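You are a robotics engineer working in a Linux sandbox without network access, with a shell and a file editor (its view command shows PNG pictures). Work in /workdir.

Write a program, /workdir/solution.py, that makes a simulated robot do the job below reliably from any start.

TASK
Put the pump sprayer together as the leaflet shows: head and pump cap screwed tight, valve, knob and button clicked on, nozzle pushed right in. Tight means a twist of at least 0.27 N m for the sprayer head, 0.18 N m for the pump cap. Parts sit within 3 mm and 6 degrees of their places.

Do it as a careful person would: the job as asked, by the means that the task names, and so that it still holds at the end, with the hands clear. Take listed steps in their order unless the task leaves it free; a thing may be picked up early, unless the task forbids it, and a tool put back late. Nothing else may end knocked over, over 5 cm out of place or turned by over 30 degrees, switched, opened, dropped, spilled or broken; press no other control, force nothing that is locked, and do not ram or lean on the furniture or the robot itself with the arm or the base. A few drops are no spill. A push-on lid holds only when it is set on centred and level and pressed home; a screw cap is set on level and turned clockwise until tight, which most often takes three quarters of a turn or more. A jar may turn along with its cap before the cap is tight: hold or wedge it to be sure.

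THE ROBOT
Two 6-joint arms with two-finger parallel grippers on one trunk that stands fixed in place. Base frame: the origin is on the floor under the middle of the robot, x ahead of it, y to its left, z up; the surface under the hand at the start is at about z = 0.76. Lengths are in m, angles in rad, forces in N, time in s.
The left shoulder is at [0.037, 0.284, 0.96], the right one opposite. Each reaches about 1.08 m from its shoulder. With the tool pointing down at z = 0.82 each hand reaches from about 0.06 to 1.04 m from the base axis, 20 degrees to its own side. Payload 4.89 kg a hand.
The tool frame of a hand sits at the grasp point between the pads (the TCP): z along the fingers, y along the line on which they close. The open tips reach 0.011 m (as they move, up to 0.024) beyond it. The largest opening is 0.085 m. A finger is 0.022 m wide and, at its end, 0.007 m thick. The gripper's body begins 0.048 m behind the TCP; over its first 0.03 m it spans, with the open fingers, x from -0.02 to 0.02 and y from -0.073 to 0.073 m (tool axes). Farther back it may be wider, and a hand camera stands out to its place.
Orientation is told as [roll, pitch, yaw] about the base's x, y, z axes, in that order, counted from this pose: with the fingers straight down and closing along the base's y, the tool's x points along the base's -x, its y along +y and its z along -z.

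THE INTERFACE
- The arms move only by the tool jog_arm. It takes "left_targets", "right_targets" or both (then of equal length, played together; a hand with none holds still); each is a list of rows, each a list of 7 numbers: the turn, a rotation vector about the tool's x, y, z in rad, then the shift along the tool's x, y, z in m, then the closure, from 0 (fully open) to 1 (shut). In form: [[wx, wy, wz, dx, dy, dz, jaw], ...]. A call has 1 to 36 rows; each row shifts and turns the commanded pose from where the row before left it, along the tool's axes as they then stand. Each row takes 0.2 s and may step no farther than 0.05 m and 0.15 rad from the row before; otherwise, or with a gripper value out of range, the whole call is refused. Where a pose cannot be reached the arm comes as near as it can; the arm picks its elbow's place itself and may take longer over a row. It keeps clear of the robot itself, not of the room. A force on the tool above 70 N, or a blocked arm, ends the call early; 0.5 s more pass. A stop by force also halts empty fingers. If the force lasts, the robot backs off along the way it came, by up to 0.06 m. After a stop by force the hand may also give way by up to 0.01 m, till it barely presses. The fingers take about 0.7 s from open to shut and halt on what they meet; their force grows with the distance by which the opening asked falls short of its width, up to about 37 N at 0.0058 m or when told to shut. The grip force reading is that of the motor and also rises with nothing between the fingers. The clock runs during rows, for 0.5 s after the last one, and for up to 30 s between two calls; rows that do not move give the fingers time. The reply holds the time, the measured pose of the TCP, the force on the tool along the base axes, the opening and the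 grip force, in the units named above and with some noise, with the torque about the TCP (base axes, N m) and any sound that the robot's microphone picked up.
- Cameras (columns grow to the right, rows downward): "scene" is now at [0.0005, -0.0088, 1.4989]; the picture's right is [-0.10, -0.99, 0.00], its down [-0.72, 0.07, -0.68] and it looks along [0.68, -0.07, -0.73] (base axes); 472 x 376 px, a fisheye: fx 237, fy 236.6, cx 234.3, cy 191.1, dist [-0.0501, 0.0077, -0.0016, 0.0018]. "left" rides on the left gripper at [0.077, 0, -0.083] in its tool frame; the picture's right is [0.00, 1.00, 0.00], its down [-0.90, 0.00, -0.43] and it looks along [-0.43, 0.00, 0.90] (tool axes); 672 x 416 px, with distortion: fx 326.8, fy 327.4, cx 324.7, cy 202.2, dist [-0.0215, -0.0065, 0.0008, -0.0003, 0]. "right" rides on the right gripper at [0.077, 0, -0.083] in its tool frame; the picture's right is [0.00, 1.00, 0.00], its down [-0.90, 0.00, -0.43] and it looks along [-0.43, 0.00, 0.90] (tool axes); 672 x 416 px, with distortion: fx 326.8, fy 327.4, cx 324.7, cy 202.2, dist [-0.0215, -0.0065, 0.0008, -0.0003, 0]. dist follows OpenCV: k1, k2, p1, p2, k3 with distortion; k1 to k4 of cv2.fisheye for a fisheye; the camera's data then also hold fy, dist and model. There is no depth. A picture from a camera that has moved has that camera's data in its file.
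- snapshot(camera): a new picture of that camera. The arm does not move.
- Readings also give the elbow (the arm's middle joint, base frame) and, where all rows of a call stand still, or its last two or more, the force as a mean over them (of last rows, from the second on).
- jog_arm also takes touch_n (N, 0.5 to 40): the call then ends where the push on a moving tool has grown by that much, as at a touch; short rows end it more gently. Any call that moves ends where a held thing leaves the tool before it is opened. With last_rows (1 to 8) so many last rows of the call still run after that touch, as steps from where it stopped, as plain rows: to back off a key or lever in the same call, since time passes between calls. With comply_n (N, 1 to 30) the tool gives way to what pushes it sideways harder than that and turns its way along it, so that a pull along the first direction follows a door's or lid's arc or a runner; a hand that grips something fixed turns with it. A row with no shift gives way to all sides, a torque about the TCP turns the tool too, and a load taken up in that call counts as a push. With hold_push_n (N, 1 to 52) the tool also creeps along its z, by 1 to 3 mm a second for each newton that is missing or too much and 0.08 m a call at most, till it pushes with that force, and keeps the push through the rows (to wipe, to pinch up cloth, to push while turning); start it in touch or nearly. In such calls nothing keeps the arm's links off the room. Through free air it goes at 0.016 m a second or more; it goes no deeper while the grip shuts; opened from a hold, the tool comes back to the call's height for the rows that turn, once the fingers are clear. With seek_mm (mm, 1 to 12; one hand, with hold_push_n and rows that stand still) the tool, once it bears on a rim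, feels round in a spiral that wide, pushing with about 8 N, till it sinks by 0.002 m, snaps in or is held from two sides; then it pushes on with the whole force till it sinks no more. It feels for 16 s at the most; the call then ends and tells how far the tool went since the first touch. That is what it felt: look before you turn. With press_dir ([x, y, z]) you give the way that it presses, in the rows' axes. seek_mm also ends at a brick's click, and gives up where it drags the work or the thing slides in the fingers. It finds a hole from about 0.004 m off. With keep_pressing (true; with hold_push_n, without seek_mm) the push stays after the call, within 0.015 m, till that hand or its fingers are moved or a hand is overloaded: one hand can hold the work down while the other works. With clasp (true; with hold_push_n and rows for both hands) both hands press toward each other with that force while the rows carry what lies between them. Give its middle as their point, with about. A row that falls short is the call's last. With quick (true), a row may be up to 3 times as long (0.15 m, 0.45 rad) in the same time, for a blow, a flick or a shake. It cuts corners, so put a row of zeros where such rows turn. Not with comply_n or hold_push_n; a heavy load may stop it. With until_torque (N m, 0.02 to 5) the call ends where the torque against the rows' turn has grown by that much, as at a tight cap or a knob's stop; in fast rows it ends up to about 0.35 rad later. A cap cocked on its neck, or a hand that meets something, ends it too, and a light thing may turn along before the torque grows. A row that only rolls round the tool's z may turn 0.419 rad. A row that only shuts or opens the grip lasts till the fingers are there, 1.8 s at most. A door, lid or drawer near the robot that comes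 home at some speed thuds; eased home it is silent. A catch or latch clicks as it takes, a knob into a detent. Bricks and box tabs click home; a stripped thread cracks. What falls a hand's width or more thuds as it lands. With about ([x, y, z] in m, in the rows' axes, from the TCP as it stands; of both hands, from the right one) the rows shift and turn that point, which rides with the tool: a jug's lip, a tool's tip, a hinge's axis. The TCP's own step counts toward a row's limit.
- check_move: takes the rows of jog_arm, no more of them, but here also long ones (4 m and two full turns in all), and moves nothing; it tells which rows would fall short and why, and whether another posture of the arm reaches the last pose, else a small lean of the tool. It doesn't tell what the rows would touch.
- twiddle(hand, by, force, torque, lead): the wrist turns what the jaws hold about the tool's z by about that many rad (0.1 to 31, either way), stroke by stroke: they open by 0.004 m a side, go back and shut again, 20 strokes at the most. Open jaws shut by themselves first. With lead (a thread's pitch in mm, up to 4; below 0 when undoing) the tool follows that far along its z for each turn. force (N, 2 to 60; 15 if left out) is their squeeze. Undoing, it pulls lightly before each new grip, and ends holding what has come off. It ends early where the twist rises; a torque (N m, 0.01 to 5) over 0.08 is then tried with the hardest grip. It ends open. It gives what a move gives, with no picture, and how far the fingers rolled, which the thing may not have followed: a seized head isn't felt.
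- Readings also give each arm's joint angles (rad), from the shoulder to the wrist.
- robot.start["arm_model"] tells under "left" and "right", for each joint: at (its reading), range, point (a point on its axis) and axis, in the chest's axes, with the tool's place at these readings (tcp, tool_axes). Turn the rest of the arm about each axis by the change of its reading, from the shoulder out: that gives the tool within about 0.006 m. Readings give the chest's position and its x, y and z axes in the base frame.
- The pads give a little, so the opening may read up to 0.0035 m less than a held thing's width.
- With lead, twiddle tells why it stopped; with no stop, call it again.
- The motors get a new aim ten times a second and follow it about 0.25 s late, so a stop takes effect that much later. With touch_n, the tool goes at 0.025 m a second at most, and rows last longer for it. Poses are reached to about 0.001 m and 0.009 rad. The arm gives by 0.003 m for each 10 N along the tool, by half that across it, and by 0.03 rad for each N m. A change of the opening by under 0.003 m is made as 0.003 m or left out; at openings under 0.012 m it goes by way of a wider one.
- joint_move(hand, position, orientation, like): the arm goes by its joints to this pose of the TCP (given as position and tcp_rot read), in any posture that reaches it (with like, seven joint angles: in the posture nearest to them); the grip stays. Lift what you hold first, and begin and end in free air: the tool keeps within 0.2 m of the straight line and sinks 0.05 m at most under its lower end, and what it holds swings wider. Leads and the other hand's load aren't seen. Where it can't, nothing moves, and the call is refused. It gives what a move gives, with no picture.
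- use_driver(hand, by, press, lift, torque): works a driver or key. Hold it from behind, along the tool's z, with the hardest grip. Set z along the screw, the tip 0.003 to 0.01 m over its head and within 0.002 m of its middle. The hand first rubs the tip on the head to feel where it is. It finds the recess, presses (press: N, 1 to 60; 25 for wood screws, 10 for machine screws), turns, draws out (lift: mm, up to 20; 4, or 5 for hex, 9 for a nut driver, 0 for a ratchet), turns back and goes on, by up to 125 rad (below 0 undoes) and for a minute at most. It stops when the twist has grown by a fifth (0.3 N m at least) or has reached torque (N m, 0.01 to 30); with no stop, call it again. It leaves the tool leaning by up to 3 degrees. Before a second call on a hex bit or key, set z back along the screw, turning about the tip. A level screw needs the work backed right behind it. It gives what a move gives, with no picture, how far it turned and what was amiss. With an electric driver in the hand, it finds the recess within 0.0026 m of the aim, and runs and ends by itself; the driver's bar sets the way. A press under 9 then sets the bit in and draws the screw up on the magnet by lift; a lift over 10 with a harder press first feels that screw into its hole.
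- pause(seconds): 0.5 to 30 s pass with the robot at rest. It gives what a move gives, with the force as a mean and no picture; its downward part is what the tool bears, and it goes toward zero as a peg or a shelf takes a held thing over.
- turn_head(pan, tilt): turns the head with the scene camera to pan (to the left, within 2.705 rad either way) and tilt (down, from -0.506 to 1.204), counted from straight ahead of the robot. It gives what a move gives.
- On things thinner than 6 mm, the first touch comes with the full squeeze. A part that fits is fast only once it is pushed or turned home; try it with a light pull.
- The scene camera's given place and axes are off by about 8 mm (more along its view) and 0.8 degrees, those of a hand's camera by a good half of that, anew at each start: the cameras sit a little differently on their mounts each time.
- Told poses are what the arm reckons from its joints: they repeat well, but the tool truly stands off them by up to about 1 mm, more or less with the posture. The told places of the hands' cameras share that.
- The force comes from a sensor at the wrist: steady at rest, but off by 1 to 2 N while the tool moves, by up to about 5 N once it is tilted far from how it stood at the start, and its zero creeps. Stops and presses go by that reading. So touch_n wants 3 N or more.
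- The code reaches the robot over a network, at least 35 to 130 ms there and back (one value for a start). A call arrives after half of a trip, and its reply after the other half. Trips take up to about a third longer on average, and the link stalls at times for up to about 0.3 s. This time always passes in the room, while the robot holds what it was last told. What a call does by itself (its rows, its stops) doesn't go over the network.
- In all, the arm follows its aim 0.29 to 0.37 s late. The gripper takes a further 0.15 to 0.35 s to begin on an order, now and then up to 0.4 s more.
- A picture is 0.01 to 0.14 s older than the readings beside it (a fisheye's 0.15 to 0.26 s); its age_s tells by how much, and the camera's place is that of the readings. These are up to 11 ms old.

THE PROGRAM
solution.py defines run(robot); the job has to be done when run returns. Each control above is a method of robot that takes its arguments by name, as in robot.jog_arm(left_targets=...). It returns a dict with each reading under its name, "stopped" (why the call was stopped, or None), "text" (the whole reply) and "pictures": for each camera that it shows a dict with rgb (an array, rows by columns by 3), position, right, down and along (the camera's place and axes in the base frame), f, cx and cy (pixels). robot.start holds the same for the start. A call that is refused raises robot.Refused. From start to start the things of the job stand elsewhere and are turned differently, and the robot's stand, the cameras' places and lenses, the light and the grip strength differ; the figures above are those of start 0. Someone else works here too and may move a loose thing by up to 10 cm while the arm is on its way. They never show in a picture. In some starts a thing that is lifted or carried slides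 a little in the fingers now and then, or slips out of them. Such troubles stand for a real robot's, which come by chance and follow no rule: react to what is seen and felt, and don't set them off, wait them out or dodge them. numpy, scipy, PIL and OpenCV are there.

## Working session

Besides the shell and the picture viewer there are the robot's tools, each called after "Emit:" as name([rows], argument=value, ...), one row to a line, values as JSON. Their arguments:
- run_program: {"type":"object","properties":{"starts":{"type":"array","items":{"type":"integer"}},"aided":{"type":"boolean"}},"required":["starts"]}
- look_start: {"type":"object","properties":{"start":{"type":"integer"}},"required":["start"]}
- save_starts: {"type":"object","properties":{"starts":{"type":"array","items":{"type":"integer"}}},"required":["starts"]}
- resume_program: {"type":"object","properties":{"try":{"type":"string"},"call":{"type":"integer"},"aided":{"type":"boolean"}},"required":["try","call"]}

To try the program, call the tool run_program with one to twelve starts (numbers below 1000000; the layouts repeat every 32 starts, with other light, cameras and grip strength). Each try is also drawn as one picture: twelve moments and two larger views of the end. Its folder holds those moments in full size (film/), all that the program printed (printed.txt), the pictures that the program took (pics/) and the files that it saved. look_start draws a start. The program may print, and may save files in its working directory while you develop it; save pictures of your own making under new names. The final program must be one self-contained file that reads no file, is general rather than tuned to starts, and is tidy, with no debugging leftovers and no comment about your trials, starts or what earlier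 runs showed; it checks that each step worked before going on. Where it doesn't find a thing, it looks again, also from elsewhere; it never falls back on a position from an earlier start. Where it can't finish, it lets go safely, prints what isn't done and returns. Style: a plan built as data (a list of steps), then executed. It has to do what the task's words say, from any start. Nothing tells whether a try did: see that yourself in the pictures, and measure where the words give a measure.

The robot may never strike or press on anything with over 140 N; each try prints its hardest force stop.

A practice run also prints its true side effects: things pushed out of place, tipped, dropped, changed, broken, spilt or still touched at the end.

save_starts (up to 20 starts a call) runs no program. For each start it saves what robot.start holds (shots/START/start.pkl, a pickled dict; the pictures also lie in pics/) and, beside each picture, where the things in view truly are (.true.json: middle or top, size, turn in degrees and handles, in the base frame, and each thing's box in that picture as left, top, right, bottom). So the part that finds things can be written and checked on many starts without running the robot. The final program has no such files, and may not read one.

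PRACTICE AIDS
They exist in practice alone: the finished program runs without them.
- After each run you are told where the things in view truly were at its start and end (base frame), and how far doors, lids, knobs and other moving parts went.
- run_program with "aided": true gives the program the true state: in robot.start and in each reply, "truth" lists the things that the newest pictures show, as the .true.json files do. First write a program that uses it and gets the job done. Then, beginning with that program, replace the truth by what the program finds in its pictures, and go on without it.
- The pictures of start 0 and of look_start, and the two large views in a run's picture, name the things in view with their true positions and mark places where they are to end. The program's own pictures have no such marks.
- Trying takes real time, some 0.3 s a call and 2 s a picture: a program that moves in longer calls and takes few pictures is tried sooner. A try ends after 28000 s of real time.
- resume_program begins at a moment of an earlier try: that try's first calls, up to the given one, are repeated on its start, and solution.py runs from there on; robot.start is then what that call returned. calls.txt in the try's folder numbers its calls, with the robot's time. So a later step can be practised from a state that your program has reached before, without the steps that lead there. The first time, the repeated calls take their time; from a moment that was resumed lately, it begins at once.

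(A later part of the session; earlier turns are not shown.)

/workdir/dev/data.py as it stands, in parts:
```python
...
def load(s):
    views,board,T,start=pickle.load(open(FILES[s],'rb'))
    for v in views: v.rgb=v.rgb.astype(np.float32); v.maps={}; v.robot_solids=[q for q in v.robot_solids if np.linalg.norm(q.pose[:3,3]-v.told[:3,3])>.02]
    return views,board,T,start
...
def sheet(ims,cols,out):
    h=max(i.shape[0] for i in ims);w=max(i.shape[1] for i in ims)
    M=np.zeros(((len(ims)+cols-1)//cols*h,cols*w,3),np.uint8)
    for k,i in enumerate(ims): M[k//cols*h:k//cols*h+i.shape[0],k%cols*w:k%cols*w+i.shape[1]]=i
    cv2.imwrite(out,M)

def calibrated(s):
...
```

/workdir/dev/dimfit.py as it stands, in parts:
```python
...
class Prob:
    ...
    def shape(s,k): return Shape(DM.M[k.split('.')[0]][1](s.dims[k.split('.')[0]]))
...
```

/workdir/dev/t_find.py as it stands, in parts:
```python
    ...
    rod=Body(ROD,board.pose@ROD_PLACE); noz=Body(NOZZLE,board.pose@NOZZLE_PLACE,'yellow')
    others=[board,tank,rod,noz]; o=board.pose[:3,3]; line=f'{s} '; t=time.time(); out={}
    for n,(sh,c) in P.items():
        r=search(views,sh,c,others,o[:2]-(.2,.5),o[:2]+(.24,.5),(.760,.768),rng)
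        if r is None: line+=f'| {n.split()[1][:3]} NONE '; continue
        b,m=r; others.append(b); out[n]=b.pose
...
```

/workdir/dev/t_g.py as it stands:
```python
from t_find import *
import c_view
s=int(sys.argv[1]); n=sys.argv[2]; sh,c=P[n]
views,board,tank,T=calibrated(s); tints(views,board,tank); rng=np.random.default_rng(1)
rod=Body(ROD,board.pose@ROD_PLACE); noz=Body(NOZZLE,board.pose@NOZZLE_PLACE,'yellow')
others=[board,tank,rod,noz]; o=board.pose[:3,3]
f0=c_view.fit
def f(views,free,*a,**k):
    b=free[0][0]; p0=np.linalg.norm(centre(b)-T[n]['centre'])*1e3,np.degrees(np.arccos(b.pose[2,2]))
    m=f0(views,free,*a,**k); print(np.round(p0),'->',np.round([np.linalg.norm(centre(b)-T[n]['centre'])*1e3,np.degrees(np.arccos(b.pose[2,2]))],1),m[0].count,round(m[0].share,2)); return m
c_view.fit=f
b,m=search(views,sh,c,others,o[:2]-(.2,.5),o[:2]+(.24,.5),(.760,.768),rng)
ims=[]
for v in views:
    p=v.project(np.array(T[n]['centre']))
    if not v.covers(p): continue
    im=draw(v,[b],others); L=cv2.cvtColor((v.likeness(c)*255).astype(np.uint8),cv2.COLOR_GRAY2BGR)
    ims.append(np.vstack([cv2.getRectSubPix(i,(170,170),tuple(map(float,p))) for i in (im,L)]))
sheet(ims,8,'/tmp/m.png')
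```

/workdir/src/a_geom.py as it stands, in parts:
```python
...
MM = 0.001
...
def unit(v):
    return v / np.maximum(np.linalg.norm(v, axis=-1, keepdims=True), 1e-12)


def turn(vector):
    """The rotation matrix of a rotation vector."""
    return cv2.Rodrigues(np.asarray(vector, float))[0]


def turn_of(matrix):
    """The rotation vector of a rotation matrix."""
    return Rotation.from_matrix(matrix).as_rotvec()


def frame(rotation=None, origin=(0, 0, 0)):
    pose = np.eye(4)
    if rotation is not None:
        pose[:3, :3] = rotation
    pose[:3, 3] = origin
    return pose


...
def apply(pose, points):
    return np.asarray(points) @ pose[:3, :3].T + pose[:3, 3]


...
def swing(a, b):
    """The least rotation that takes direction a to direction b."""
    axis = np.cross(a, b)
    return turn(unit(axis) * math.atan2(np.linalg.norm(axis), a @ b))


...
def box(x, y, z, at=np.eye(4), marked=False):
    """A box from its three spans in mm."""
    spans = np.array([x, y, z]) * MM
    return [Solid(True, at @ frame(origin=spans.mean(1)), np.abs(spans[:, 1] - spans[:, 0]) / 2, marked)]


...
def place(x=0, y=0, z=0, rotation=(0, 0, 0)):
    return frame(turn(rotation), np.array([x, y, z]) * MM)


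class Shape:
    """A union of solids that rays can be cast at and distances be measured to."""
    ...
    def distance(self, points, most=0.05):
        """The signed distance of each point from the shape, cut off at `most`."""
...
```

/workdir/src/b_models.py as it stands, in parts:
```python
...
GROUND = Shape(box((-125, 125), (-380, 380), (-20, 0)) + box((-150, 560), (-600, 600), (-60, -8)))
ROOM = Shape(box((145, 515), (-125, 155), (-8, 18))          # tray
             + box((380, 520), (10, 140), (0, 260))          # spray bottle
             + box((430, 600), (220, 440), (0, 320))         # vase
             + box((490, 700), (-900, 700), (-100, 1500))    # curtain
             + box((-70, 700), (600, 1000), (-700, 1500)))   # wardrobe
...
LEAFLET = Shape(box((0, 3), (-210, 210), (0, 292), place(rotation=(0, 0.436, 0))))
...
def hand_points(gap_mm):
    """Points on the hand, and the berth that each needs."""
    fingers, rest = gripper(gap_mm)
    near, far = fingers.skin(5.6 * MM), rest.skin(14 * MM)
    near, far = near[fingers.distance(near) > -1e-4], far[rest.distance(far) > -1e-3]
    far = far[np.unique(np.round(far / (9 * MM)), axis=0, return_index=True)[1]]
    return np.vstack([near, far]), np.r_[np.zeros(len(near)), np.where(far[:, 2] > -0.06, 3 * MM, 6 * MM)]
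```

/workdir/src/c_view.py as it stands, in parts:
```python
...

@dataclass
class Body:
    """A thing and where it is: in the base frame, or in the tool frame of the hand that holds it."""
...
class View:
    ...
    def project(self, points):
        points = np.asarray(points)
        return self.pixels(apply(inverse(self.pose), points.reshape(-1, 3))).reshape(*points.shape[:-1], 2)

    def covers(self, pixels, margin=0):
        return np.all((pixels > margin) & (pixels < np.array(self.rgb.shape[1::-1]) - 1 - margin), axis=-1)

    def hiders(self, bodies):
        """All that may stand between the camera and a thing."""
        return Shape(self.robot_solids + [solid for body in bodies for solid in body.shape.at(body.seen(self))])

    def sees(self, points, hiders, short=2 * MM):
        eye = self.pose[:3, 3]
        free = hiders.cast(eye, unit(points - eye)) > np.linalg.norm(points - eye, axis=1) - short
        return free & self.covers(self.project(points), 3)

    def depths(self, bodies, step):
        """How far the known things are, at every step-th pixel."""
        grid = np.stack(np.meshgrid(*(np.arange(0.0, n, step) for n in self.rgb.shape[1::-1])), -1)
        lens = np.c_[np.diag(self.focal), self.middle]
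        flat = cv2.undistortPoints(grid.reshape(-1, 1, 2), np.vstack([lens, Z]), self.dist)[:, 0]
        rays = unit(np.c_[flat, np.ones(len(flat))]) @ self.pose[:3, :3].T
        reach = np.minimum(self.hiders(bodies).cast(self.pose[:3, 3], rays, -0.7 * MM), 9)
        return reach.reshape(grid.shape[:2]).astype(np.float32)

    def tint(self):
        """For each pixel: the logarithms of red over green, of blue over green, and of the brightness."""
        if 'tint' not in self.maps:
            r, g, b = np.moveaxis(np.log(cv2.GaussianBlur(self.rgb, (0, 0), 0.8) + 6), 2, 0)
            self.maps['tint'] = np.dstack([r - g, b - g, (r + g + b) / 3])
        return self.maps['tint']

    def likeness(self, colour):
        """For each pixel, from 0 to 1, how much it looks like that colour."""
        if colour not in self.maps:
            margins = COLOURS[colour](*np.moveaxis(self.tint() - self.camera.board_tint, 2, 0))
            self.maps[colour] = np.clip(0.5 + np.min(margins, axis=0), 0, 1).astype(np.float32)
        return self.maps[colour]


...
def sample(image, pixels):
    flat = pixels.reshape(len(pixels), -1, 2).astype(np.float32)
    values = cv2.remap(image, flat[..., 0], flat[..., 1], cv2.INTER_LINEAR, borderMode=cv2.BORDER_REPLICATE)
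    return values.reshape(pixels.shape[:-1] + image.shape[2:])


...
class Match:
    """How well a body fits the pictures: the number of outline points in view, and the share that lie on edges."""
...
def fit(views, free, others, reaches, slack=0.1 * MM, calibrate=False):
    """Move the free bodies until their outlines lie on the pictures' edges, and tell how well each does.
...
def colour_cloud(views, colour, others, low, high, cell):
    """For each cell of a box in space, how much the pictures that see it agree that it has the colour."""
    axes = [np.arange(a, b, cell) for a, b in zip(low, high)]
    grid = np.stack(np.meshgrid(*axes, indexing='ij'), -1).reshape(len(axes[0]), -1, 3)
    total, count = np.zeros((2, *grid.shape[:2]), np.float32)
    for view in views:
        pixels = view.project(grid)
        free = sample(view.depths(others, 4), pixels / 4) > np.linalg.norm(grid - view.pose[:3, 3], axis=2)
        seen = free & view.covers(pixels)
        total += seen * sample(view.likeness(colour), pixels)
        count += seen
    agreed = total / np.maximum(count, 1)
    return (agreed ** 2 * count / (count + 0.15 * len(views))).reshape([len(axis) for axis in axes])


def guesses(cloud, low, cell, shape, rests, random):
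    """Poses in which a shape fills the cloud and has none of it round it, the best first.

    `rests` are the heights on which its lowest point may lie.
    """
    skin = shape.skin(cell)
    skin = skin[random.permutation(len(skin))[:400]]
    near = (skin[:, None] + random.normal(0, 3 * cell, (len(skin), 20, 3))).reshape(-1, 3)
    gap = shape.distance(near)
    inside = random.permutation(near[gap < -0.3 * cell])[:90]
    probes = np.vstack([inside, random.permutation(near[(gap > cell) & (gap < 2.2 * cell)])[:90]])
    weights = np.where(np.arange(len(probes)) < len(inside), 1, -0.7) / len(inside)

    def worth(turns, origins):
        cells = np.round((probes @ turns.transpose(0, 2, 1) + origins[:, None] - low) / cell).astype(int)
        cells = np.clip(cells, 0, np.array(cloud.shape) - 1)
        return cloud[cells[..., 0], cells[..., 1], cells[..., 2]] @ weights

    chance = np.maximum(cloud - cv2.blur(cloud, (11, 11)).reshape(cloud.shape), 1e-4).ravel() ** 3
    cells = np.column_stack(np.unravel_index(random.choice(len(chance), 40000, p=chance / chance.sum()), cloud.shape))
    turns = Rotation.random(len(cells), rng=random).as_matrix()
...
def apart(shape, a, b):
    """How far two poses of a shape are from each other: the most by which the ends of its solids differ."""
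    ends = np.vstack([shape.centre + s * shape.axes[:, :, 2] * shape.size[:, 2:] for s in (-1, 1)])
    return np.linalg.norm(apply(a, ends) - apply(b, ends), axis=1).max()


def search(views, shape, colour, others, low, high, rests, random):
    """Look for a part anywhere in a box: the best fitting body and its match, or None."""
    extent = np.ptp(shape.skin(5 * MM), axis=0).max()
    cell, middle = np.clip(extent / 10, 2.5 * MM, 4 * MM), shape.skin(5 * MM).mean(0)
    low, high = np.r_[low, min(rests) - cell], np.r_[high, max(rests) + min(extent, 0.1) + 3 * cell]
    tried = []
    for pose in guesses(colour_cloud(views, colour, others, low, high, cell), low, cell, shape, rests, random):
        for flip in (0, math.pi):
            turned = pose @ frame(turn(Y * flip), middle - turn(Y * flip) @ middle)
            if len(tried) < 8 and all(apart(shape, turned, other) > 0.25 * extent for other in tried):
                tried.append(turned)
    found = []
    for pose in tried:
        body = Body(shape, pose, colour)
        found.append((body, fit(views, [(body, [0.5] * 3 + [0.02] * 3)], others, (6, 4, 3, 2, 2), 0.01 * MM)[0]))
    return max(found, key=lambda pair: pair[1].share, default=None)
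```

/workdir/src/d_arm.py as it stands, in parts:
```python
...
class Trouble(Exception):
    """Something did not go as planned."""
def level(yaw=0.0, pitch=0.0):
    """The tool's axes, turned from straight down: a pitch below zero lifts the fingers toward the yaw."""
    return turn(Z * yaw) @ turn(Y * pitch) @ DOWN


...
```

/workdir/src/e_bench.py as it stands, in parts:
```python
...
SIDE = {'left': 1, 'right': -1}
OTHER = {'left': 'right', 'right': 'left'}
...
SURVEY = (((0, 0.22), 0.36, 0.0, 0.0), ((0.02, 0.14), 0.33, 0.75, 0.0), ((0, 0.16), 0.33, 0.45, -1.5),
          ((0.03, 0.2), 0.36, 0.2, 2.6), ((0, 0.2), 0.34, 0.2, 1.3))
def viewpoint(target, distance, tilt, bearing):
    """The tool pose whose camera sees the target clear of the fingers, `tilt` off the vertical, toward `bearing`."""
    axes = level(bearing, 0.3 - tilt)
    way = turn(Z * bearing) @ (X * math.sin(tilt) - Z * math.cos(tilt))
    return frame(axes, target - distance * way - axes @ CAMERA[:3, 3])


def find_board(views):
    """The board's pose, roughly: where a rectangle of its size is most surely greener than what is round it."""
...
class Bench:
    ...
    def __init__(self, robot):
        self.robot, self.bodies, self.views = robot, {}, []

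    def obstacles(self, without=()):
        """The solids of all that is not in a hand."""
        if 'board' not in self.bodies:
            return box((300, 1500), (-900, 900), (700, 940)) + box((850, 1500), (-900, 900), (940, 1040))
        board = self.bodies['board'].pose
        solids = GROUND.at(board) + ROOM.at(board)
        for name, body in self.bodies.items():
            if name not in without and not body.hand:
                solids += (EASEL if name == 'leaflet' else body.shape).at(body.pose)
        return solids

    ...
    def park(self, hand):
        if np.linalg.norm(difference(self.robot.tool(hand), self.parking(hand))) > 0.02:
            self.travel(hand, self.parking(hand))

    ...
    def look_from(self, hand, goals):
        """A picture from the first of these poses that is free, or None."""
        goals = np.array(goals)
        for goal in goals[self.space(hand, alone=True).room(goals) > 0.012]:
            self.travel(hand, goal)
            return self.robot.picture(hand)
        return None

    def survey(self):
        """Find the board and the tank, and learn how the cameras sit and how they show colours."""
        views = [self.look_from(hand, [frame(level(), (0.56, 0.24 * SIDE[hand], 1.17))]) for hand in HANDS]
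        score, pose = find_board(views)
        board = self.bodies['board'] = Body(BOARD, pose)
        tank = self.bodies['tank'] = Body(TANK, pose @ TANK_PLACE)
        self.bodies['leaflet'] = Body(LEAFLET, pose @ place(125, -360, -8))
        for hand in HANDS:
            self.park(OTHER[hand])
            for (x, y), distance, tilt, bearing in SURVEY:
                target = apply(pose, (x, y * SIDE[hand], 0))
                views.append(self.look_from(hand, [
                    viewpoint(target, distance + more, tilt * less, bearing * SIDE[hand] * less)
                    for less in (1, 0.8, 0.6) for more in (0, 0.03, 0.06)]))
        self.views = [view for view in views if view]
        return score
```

View /tmp/m.png

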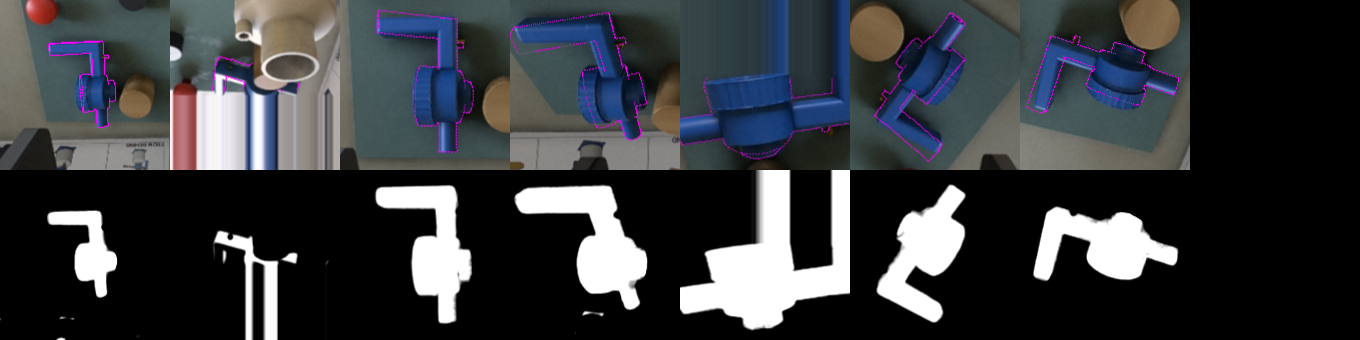

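```bash
cd /workdir; python - <<'E'
s=open('src/c_view.py').read()
s=s.replace("""    skin = shape.skin(cell)
    skin = skin[random.permutation(len(skin))[:400]]
    near = (skin[:, None] + random.normal(0, 3 * cell, (len(skin), 20, 3))).reshape(-1, 3)
    gap = shape.distance(near)
    inside = random.permutation(near[gap < -0.3 * cell])[:90]
    probes = np.vstack([inside, random.permutation(near[(gap > cell) & (gap < 2.2 * cell)])[:90]])
    weights = np.where(np.arange(len(probes)) < len(inside), 1, -0.7) / len(inside)
""","""    skin = scattered(shape.skin(cell), 200)
    near = (skin[:, None] + random.normal(0, 1.5 * cell, (len(skin), 60, 3))).reshape(-1, 3)
    gap = shape.distance(near)
    inside = scattered(near[gap < -0.4 * cell], 100)
    probes = np.vstack([inside, scattered(near[(gap > cell) & (gap < 2 * cell)], 100)])
    weights = np.repeat([1, -0.7], 100) / 100
""")
s=s.replace("""        cells = np.round((probes @ turns.transpose(0, 2, 1) + origins[:, None] - low) / cell).astype(int)
        cells = np.clip(cells, 0, np.array(cloud.shape) - 1)
        return cloud[cells[..., 0], cells[..., 1], cells[..., 2]] @ weights
""","""        flat = 0
        for k, size in enumerate(cloud.shape):
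            along = (turns[:, k] @ probes.T + origins[:, k, None] - low[k]) / cell + 0.5
            flat = flat * size + np.clip(along.astype(np.int32), 0, size - 1)
        return cloud.ravel()[flat] @ weights
""")
s=s.replace("""    tried = []
    for pose in guesses(colour_cloud(views, colour, others, low, high, cell), low, cell, shape, rests, random):
        for flip in (0, math.pi):
            turned = pose @ frame(turn(Y * flip), middle - turn(Y * flip) @ middle)
            if len(tried) < 8 and all(apart(shape, turned, other) > 0.25 * extent for other in tried):
                tried.append(turned)
    found = []
    for pose in tried:
        body = Body(shape, pose, colour)
        found.append((body, fit(views, [(body, [0.5] * 3 + [0.02] * 3)], others, (6, 4, 3, 2, 2), 0.01 * MM)[0]))
    return max(found, key=lambda pair: pair[1].share, default=None)
""","""    tried = []
    for pose in guesses(colour_cloud(views, colour, others, low, high, cell), low, cell, shape, rests, random):
        axis = pose[:3, 2]
        lying = unit(axis * (1, 1, 0))
        for goal in (axis, lying, -lying, Z, -Z) if extent < 0.05 else (axis, -axis):
            axes = swing(axis, unit(goal + 1e-6)) @ pose[:3, :3]
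            turned = frame(axes, apply(pose, middle) - axes @ middle)
            if len(tried) < 8 and all(apart(shape, turned, other) > 0.12 * extent for other in tried):
                tried.append(turned)
    found = [(Body(shape, pose, colour), None) for pose in tried]
    for reaches, keep in (((6, 4, 3), 3), ((8, 4, 4, 3, 2, 2), 1)):
        found = [(body, fit(views, [(body, [0.5] * 3 + [0.02] * 3)], others, reaches, 0.01 * MM)[0]) for body, _ in found]
        found = sorted(found, key=lambda pair: -pair[1].share)[:keep]
    return found[0] if found else None
""")
open('src/c_view.py','w').write(s)
s=open('src/a_geom.py').read()
s+='''

def scattered(points, count):
    """So many of the points, as far from each other as can be."""
    chosen, gaps = [0], np.full(len(points), np.inf)
    while len(chosen) < count:
        gaps = np.minimum(gaps, np.sum((points - points[chosen[-1]]) ** 2, 1))
        chosen.append(int(gaps.argmax()))
    return points[chosen]
'''
open('src/a_geom.py','w').write(s)
E
cd dev; export OMP_NUM_THREADS=1 OPENBLAS_NUM_THREADS=1; (python t_find.py 32 34 36 38 40 42 44 46 48 50 53 58 62 > /tmp/a.txt &  python t_find.py 33 35 37 39 41 43 45 47 49 52 56 59 63 > /tmp/b.txt; wait); cat /tmp/a.txt /tmp/b.txt | sort
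```

```text
32 | hea 0.69 1.4 93/93 | kno 0.87 0.9 2/0 | but 0.83 1.0 3/0 | val 0.79 1.0 87/90 | cap 0.72 1.1 1/0 | bar 0.74 1.0 88/88  18s
33 | hea 0.71 1.5 90/90 | kno 0.89 1.7 2/0 | but 0.90 1.0 4/0 | val 0.83 0.6 88/90 | cap 0.79 1.0 1/0 | bar 0.85 1.4 88/88  19s
34 | hea 0.69 1.3 90/90 | kno 0.88 2.3 1/0 | but 0.90 0.9 1/0 | val 0.83 0.5 91/90 | cap 0.72 1.3 1/0 | bar 0.76 1.6 88/88  19s
35 | hea 0.66 2.3 90/90 | kno 0.87 1.9 1/0 | but 0.79 1.3 1/0 | val 0.66 1.0 96/90 | cap 0.79 1.4 1/0 | bar 0.65 1.1 91/91  18s
36 | hea 0.79 1.1 0/0 | kno 0.90 1.0 1/0 | but 0.84 1.3 0/0 | val 0.86 1.0 91/90 | cap 0.85 1.2 1/0 | bar 0.78 1.4 90/90  19s
37 | hea 0.78 1.1 91/90 | kno 0.90 1.1 2/0 | but 0.85 1.2 1/0 | val 0.88 1.2 90/90 | cap 0.88 0.6 1/0 | bar 0.78 1.4 88/88  17s
38 | hea 0.76 1.0 90/90 | kno 0.91 1.2 2/0 | but 0.90 0.8 2/0 | val 0.89 1.2 89/90 | cap 0.84 0.7 0/0 | bar 0.72 0.7 94/94  19s
39 | hea 0.75 1.5 90/90 | kno 0.88 1.7 0/0 | but 0.86 0.7 2/0 | val 0.78 1.3 88/90 | cap 0.85 1.0 180/0 BAD | bar 0.78 0.6 88/88  19s
40 | hea 0.78 1.6 90/90 | kno 0.89 1.2 1/0 | but 0.89 0.8 1/0 | val 0.86 1.3 89/90 | cap 0.83 0.7 1/0 | bar 0.76 0.9 88/88  18s
41 | hea 0.77 1.3 91/90 | kno 0.89 0.8 1/0 | but 0.88 1.3 2/0 | val 0.86 0.9 91/90 | cap 0.85 0.5 1/0 | bar 0.73 1.1 88/88  18s
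42 | hea 0.70 1.2 90/90 | kno 0.84 1.2 1/0 | but 0.85 0.6 2/0 | val 0.79 0.8 90/90 | cap 0.78 0.7 1/0 | bar 0.68 0.9 88/88  16s
43 | hea 0.80 1.6 91/90 | kno 0.87 1.6 2/0 | but 0.89 2.2 1/0 | val 0.83 2.7 85/90 | cap 0.77 1.1 1/0 | bar 0.68 2.7 94/93  18s
44 | hea 0.73 1.0 90/90 | kno 0.90 1.1 2/0 | but 0.87 0.9 1/0 | val 0.80 1.6 88/90 | cap 0.80 1.3 1/0 | bar 0.75 1.1 88/88  18s
45 | hea 0.76 1.8 1/0 | kno 0.92 1.4 1/0 | but 0.92 1.1 27/29 | val 0.88 1.4 89/90 | cap 0.84 1.0 1/0 | bar 0.76 1.4 88/88  18s
46 | hea 0.71 0.6 25/25 | kno 0.88 1.6 2/0 | but 0.67 0.9 21/90 BAD | val 0.84 0.8 89/90 | cap 0.85 0.9 0/0 | bar 0.33 162.2 87/91 BAD  19s
47 | hea 0.73 1.8 25/25 | kno 0.90 1.4 1/0 | but 0.85 1.7 3/0 | val 0.83 1.7 87/90 | cap 0.76 2.1 2/0 | bar 0.72 1.2 88/88  18s
48 | hea 0.79 1.4 92/92 | kno 0.85 1.5 52/53 | but 0.85 2.0 2/0 | val 0.86 1.0 89/90 | cap 0.73 1.4 1/0 | bar 0.85 1.1 88/87  19s
49 | hea 0.71 1.6 25/25 | kno 0.86 1.1 1/0 | but 0.85 0.9 4/0 | val 0.85 1.5 85/90 | cap 0.79 1.1 0/0 | bar 0.71 1.4 88/87  17s
50 | hea 0.73 0.6 1/0 | kno 0.83 0.8 0/0 | but 0.84 1.4 2/0 | val 0.79 1.4 93/90 | cap 0.77 0.9 1/0 | bar 0.63 1.0 91/91  18s
52 | hea 0.80 1.1 1/0 | kno 0.93 0.9 1/0 | but 0.84 1.4 1/0 | val 0.87 1.2 89/90 | cap 0.79 1.3 18/18 | bar 0.79 1.7 88/88  18s
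53 | hea 0.65 1.2 91/91 | kno 0.88 1.4 1/0 | but 0.87 1.7 1/0 | val 0.85 2.1 90/90 | cap 0.79 1.0 0/0 | bar 0.75 1.3 88/88  15s
56 | hea 0.70 0.8 91/90 | kno 0.87 0.6 1/0 | but 0.87 1.4 3/0 | val 0.87 1.3 89/90 | cap 0.82 0.9 1/0 | bar 0.36 469.8 143/93 BAD  17s
58 | hea 0.76 2.8 97/97 | kno 0.83 2.1 2/0 | but 0.85 0.7 2/0 | val 0.85 1.6 85/90 | cap 0.75 1.3 162/19 BAD | bar 0.73 1.1 88/88  18s
59 | hea 0.77 1.3 95/95 | kno 0.89 0.5 1/0 | but 0.87 1.1 1/0 | val 0.84 1.1 92/90 | cap 0.83 0.8 0/0 | bar 0.84 1.2 91/91  18s
62 | hea 0.76 2.5 91/90 | kno 0.91 2.2 2/0 | but 0.90 1.1 4/0 | val 0.86 1.5 87/90 | cap 0.78 1.6 1/0 | bar 0.79 1.3 88/88  17s
63 | hea 0.69 2.1 90/90 | kno 0.84 2.0 1/0 | but 0.84 0.8 1/0 | val 0.85 1.4 91/90 | cap 0.78 1.1 1/0 | bar 0.61 2.2 93/93  18s
```

```bash
cd /workdir/dev; python t_g.py 46 'pump barrel'; cp /tmp/m.png /tmp/m1.png; python t_g.py 56 'pump barrel'; cp /tmp/m.png /tmp/m2.png;  python t_g.py 46 'thumb button'; python - <<'E'
from data import *
sheet([cv2.imread(f'/tmp/{n}.png') for n in ('m1','m2','m')],1,'/tmp/m.png')
E
```

```text
[203.  97.] -> [208.9  89.6] 554 0.24
[228.  83.] -> [243.5  91.3] 520 0.33
[160.  90.] -> [161.6  87.9] 700 0.29
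[185.  90.] -> [191.5  90.6] 774 0.25
[224.  91.] -> [228.3  90. ] 543 0.32
[199.  89.] -> [193.2  89.3] 592 0.27
[194.  77.] -> [192.5  78.8] 584 0.3
[219. 103.] -> [223.3 102. ] 598 0.28
[244.  91.] -> [245.  91.] 509 0.32
[228.  90.] -> [228.9  90.5] 543 0.33
[192.  79.] -> [193.4  78.7] 583 0.31
[178.  90.] -> [177.3  87.2] 688 0.35
[197.  90.] -> [202.5  93.6] 764 0.26
[467. 147.] -> [468.6 143.8] 608 0.33
[464.  33.] -> [464.7  28.4] 713 0.22
[461.  69.] -> [459.7  72.4] 859 0.19
[465. 111.] -> [462.8 119.6] 907 0.14
[468. 161.] -> [466.7 155.7] 600 0.3
[466.  19.] -> [464.4  24.7] 724 0.21
[177.  87.] -> [174.   87.7] 731 0.37
[469. 144.] -> [468.9 145.1] 628 0.35
[467. 156.] -> [469.9 142.4] 601 0.36
[ 2. 72.] -> [ 2.3 60.5] 668 0.61
[ 2. 90.] -> [ 1.8 79.7] 621 0.51
[ 3. 90.] -> [ 1.3 76.3] 647 0.57
[2. 0.] -> [ 0.7 16. ] 682 0.64
[  3. 180.] -> [  3.1 164.4] 655 0.6
[ 2. 71.] -> [ 2.4 64.1] 659 0.59
[ 3. 90.] -> [ 2.2 78.2] 611 0.52
[ 2. 90.] -> [ 1.1 71.4] 649 0.58
[ 1. 16.] -> [ 0.9 21.6] 700 0.66
[ 2. 61.] -> [ 2.6 63.1] 666 0.62
[  3. 164.] -> [  2.8 159.7] 626 0.62
```

View /tmp/m.png

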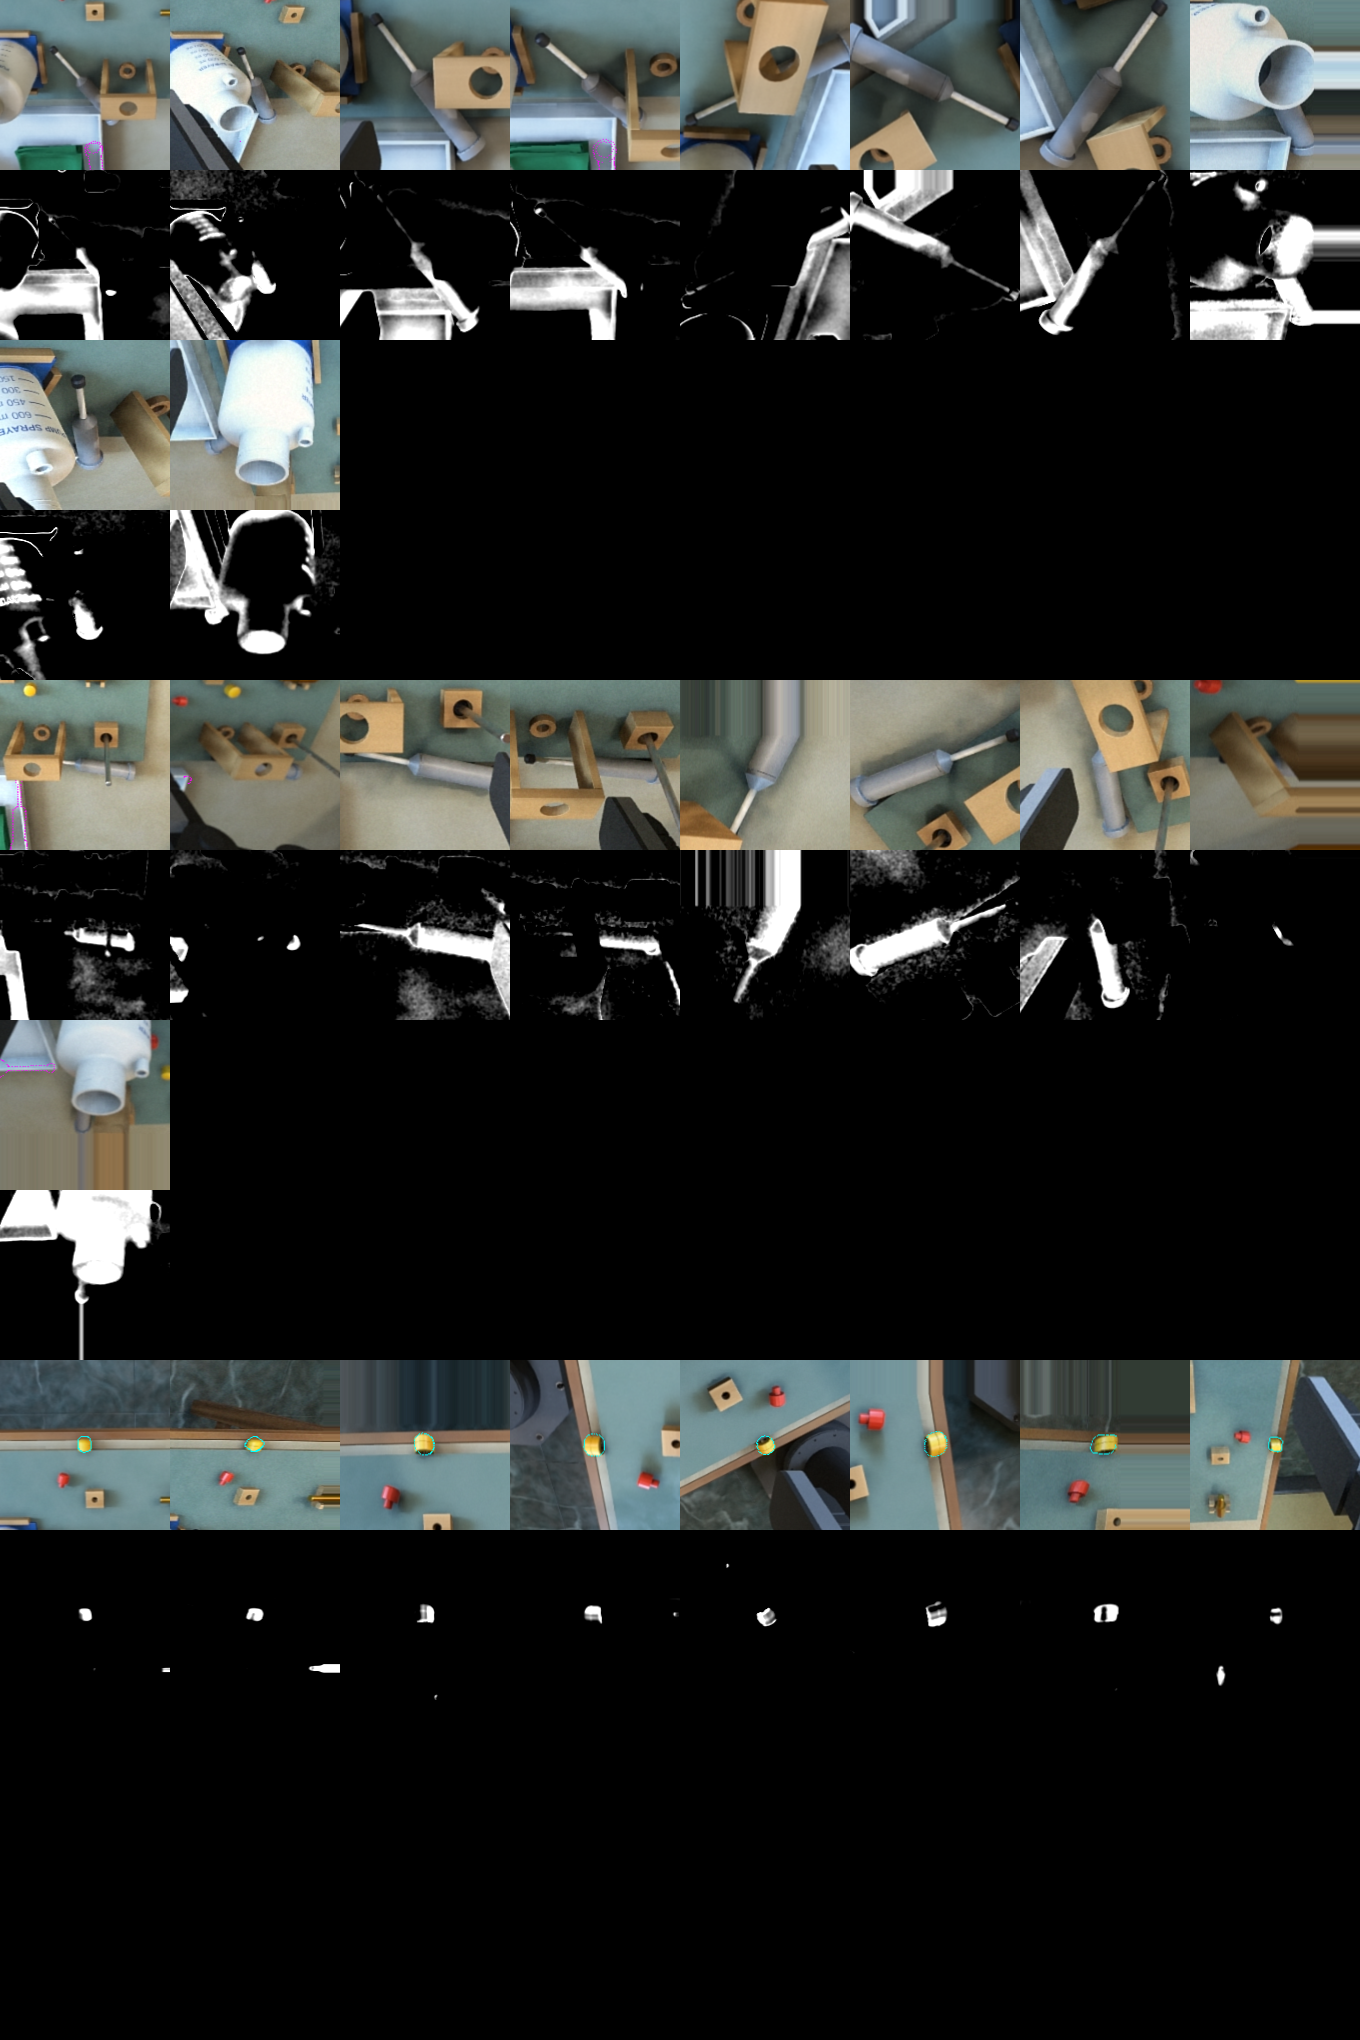

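```bash
cd /workdir/dev; cat > t_ortho.py <<'E'
from t_find import *
ims=[]
for s,z in ((46,.010),(46,.018),(46,-.008)):
    views,board,tank,T=calibrated(s)
    xs=np.arange(.1,.34,.001); ys=np.arange(-.2,.22,.001)
    g=apply(board.pose,np.stack(np.meshgrid(xs,ys,[z],indexing='ij'),-1)[:,:,0])
    row=[]
    for i in (0,1,6):
        v=views[i]; im=sample(v.rgb,v.project(g))[...,::-1].astype(np.uint8).copy()
        for x in range(100,340,50): cv2.line(im,(0,x-100),(6,x-100),(0,0,255))
        for y in range(-200,220,50): cv2.line(im,(y+200,0),(y+200,6),(0,0,255))
        cv2.rectangle(im,(75,45),(355,260),(255,0,255),1)
        ims.append(im)
sheet(ims,3,'/tmp/m.png')
E
python t_ortho.py
```

```text
(no output)
```

View /tmp/m.png

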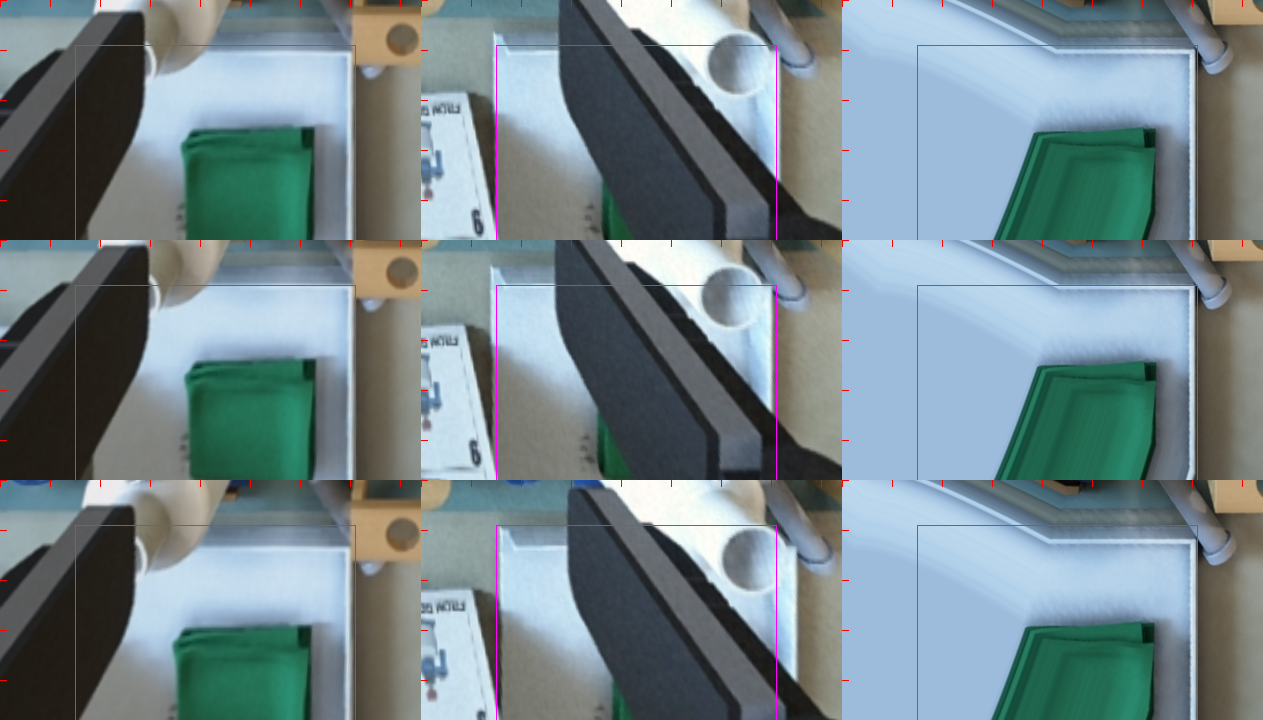

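```bash
cd /workdir; python - <<'E'
s=open('src/b_models.py').read()
s=s.replace("ROOM = Shape(box((145, 515), (-125, 155), (-8, 18))          # tray","ROOM = Shape(box((143, 515), (-130, 155), (-8, 17))          # tray\n             + box((130, 143), (-130, -120), (-8, 17))")
open('src/b_models.py','w').write(s)
s=open('src/c_view.py').read()
a=s.index("    tried = []\n"); b=s.index("    found = [(Body(shape")
s=s[:a]+"""    tried = []
    for pose in guesses(colour_cloud(views, colour, others, low, high, cell), low, cell, shape, rests, random):
        for turned in variants(shape, pose):
            if len(tried) < 10 and all(apart(shape, turned, other) > 0.12 * extent for other in tried):
                tried.append(turned)
    return best_fit(views, shape, colour, others, tried)


def variants(shape, pose):
    \"\"\"The pose and others about the same middle that look alike: end for end or, for a stubby part, at rest.\"\"\"
    skin, axis = shape.skin(5 * MM), pose[:3, 2]
    middle, goals = (skin.min(0) + skin.max(0)) / 2, [axis, -axis]
    if np.ptp(skin, axis=0).max() < 0.05:
        goals = [Z, -Z, axis] + [turn(Z * k * math.pi / 3) @ unit(axis * (1, 1, 0) + 1e-6 * X) for k in range(6)]
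    turns = [swing(axis, unit(goal + 1e-6)) @ pose[:3, :3] for goal in goals]
    return [frame(axes, apply(pose, middle) - axes @ middle) for axes in turns]


def best_fit(views, shape, colour, others, tried):
    \"\"\"The best fitting body from these first poses, with its match; a part is rather upright than upside down.\"\"\"
"""+s[b:]
s=s.replace("found = sorted(found, key=lambda pair: -pair[1].share)[:keep]","found = sorted(found, key=lambda pair: -pair[1].share - 0.015 * pair[0].pose[2, 2])[:keep]")
s=s.replace("cell, middle = np.clip(extent / 10, 2.5 * MM, 4 * MM), shape.skin(5 * MM).mean(0)","cell = np.clip(extent / 10, 2.5 * MM, 4 * MM)")
s=s.replace("    return found[0] if found else None","    return found[0] if found else (None, Match())")
open('src/c_view.py','w').write(s)
s=open('dev/t_find.py').read()
s=s.replace("others=[board,tank,rod,noz]; o=board.pose[:3,3]; line=f'{s} '; t=time.time(); out={}","""others=[board,tank,rod,noz,Body(ROOM,board.pose)]; o=board.pose[:3,3]; line=f'{s} '; t=time.time(); out={}
    tr=[]
    for x in range(135,216,16):
        b=Body(LEAFLET,board.pose@place(x,-360,-8))
        tr.append((fit(views,[(b,[.003,.003,.1,.02,.02,.001])],others,(14,10,6,4,2),.01*MM)[0].share,b))
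    sc,b=max(tr,key=lambda p:p[0]); others.append(b); out['leaflet']=b.pose
    line+='lea %.2f %s %.0f'%(sc,np.round((apply(b.pose,(.0965,0,0))-T['sprayer leaflet']['centre'])[:2]*1e3),np.degrees(turn_of(b.pose[:3,:3])[2])-90-T['sprayer leaflet']['yaw'])""")
s=s.replace("if r is None:","if r[0] is None:")
open('dev/t_find.py','w').write(s)
E
cd dev; export OMP_NUM_THREADS=1 OPENBLAS_NUM_THREADS=1; (python t_find.py 32 34 36 38 40 42 44 46 48 50 53 58 62 > /tmp/a.txt &  python t_find.py 33 35 37 39 41 43 45 47 49 52 56 59 63 > /tmp/b.txt; wait); cat /tmp/a.txt /tmp/b.txt | sort | sed -E 's/\| [a-z]+ 0\.[6-9][0-9] [0-9.]+ [0-9]+\/[0-9]+ (\||$| )/\1/g;s/\| [a-z]+ 0\.[6-9][0-9] [0-9.]+ [0-9]+\/[0-9]+ (\||$| )/\1/g'
```

```text
32 lea 0.84 [2. 2.] 0| val 0.78 1.0 87/90  21s
33 lea 0.84 [ 2. -0.] -0| val 0.83 0.7 88/90  22s
34 lea 0.85 [-0. -1.] -1| val 0.83 0.5 91/90 | bar 0.42 349.9 94/88 BAD  21s
35 lea 0.80 [-1. -2.] -1| val 0.66 0.9 95/90 | bar 0.53 346.4 93/91 BAD  21s
36 lea 0.81 [ 1. -0.] -0| val 0.86 1.0 91/90  21s
37 lea 0.81 [-0. -0.] -0| val 0.87 1.1 89/90  20s
38 lea 0.81 [ 1. -0.] 0| val 0.89 1.3 89/90  22s
39 lea 0.86 [ 0. -1.] -0| val 0.77 1.3 87/90  22s
40 lea 0.75 [ 2. -0.] -0| val 0.86 1.2 89/90  22s
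41 lea 0.82 [2. 1.] -0| val 0.86 0.9 90/90 | bar 0.28 524.8 91/88 BAD  22s
42 lea 0.81 [ 1. -0.] -0| val 0.79 0.9 90/90  20s
43 lea 0.80 [3. 2.] -0| val 0.83 2.7 85/90 | bar 0.42 415.4 88/93 BAD  22s
44 lea 0.85 [2. 0.] -0| val 0.81 1.5 88/90  24s
45 lea 0.83 [ 1. -1.] -0| val 0.88 1.3 89/90 | bar 0.52 560.8 90/88 BAD  23s
46 lea 0.85 [ 2. -0.] -0| val 0.83 0.8 89/90 | bar 0.35 233.6 93/91 BAD  23s
47 lea 0.75 [1. 2.] -0| val 0.84 1.7 87/90  23s
48 lea 0.81 [1. 2.] -0| val 0.86 1.0 89/90  23s
49 lea 0.84 [-0.  1.] -0| val 0.85 1.4 85/90  21s
50 lea 0.83 [1. 0.] -1| val 0.79 1.4 92/90  22s
52 lea 0.68 [7. 2.] 2| val 0.87 1.2 89/90  22s
53 lea 0.89 [1. 0.] -0| val 0.86 2.1 90/90  18s
56 lea 0.84 [1. 1.] -0| val 0.87 1.3 89/90 | bar 0.41 539.2 96/93 BAD  22s
58 lea 0.86 [ 1. -1.] 0| val 0.85 1.6 84/90  22s
59 lea 0.84 [1. 1.] 0| val 0.84 1.2 92/90  22s
62 lea 0.81 [ 2. -1.] 0| val 0.86 1.5 88/90  21s
63 lea 0.81 [ 0. -0.] -1| val 0.85 1.4 91/90 | bar 0.43 391.2 85/93 BAD  21s
```

```bash
cd /workdir; python - <<'E'
s=open('src/c_view.py').read()
s=s.replace("""        free = sample(view.depths(others, 4), pixels / 4) > np.linalg.norm(grid - view.pose[:3, 3], axis=2)
        seen = free & view.covers(pixels)
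        total += seen * sample(view.likeness(colour), pixels)
        count += seen
""","""        depth, like = sample(view.depths(others, 4), pixels / 4), sample(view.likeness(colour), pixels)
        seen = view.covers(pixels) & (depth > np.linalg.norm(grid - view.pose[:3, 3], axis=2))
        trust = seen * np.where((depth < FAR - 1) & (like > 0.3), 0.15, 1)  # the colour may be of a known thing behind
        total += trust * like
        count += trust
""")
s=s.replace("rays, -0.7 * MM), 9)","rays, -1.5 * MM), FAR)")
s=s.replace("""@dataclass
class Body:""","""FAR = 9.0


@dataclass
class Body:""")
open('src/c_view.py','w').write(s)
E
cd dev; export OMP_NUM_THREADS=1 OPENBLAS_NUM_THREADS=1; (python t_find.py 34 35 41 43  > /tmp/a.txt &  python t_find.py 45 46 56 63 > /tmp/b.txt; wait); cat /tmp/a.txt /tmp/b.txt | sort | sed -E 's/lea.*\| but/but/'
```

```text
34 but 0.90 0.9 1/0 | val 0.84 0.5 91/90 | cap 0.71 1.3 1/0 | bar 0.76 1.6 88/88  22s
35 but 0.79 1.3 1/0 | val 0.66 1.0 96/90 | cap 0.79 1.4 1/0 | bar 0.65 1.1 91/91  22s
41 but 0.88 1.2 2/0 | val 0.86 0.9 90/90 | cap 0.85 0.5 1/0 | bar 0.73 1.1 88/88  23s
43 but 0.88 2.2 1/0 | val 0.83 2.7 85/90 | cap 0.77 1.1 1/0 | bar 0.69 2.7 94/93  22s
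45 but 0.91 1.1 27/29 | val 0.88 1.3 89/90 | cap 0.84 1.0 1/0 | bar 0.77 1.4 88/88  22s
46 but 0.77 1.6 86/90 | val 0.83 0.8 89/90 | cap 0.85 0.9 0/0 | bar 0.65 0.8 91/91  23s
56 but 0.87 1.5 3/0 | val 0.87 1.3 89/90 | cap 0.82 0.9 1/0 | bar 0.72 0.8 93/93  22s
63 but 0.84 0.8 1/0 | val 0.85 1.3 91/90 | cap 0.77 1.1 1/0 | bar 0.61 2.2 93/93  22s
```

```bash
cd /workdir; python - <<'E'
s=open('src/e_bench.py').read()
a=s.index("    def survey(self):")
s=s[:a]+'''    def survey(self):
        """Find the board, the tank and the leaflet, and learn how the cameras sit and how they show colours."""
        views = [self.look_from(hand, [frame(level(), (0.56, 0.24 * SIDE[hand], 1.17))]) for hand in HANDS]
        score, pose = find_board(views)
        board, tank = Body(BOARD, pose), Body(TANK, pose @ TANK_PLACE)
        self.bodies.update(board=board, tank=tank, room=Body(ROOM, pose), leaflet=Body(LEAFLET, pose @ place(125, -360, -8)))
        for hand in HANDS:
            self.park(OTHER[hand])
            for (x, y), distance, tilt, bearing in SURVEY:
                target = apply(pose, (x, y * SIDE[hand], 0))
                views.append(self.look_from(hand, [
                    viewpoint(target, distance + more, tilt * less, bearing * SIDE[hand] * less)
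                    for less in (1, 0.8, 0.6, 0.4) for more in (0, 0.03, 0.06)]))
        self.views = [view for view in views if view]
        self.calibrate()

    def calibrate(self):
        views, board, tank = self.views, self.bodies['board'], self.bodies['tank']
        flat = (0.002, 0.002, 0.03, 0.01, 0.01, 0.5 * MM)
        fit(views, [(board, flat)], [tank], (20, 14, 10), slack=3 * MM)
        tank.pose = board.pose @ TANK_PLACE
        matches = fit(views, [(board, flat), (tank, (0.001, 0.001, 0.02, 3 * MM, 3 * MM, 0.5 * MM))], [],
                      (12, 8, 5, 3, 2, 2), slack=0.3 * MM, calibrate=True)
        if min(match.share for match in matches) < 0.55:
            raise Trouble('the board and the tank do not look as expected')
        self.bodies['room'].pose = board.pose
        spots = apply(board.pose, self.random.uniform((-0.12, -0.37, MM), (0.12, 0.37, MM), (600, 3)))
        for hand, camera in self.robot.cameras.items():
            camera.board_tint = np.median(np.vstack([
                sample(view.tint(), view.project(spots))[view.sees(spots, view.hiders([board, tank]))]
                for view in views if view.hand == hand]), axis=0)
        leaflets = [Body(LEAFLET, board.pose @ place(x, -360, -8)) for x in range(135, 216, 16)]
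        shares = [fit(views, [(leaflet, (0.003, 0.003, 0.1, 0.02, 0.02, MM))], self.known('leaflet'),
                      (14, 10, 6, 4, 2), 0.01 * MM)[0].share for leaflet in leaflets]
        if max(shares) > 0.5:
            self.bodies['leaflet'] = leaflets[int(np.argmax(shares))]

    def known(self, *without):
        return [body for name, body in self.bodies.items() if name not in without]
'''
s=s.replace("self.robot, self.bodies, self.views = robot, {}, []","self.robot, self.bodies, self.views = robot, {}, []\n        self.random = np.random.default_rng(0)")
s=s.replace("""        solids = GROUND.at(board) + ROOM.at(board)
""","""        solids = GROUND.at(board)
""")
open('src/e_bench.py','w').write(s)
E
cd dev; python - <<'E'
from data import *
from e_bench import *
views,board,T,start=load(32)
print(np.array(start['arm_model']['left']['range']))
print(len(hand_points(30)[0]))
E
```

```text
[[-2.97  2.97]
 [-1.66  1.95]
 [ 0.    0.  ]
 [ 0.03  2.86]
 [-1.15  4.76]
 [-2.97  2.97]
 [-3.05  3.05]]
900
```

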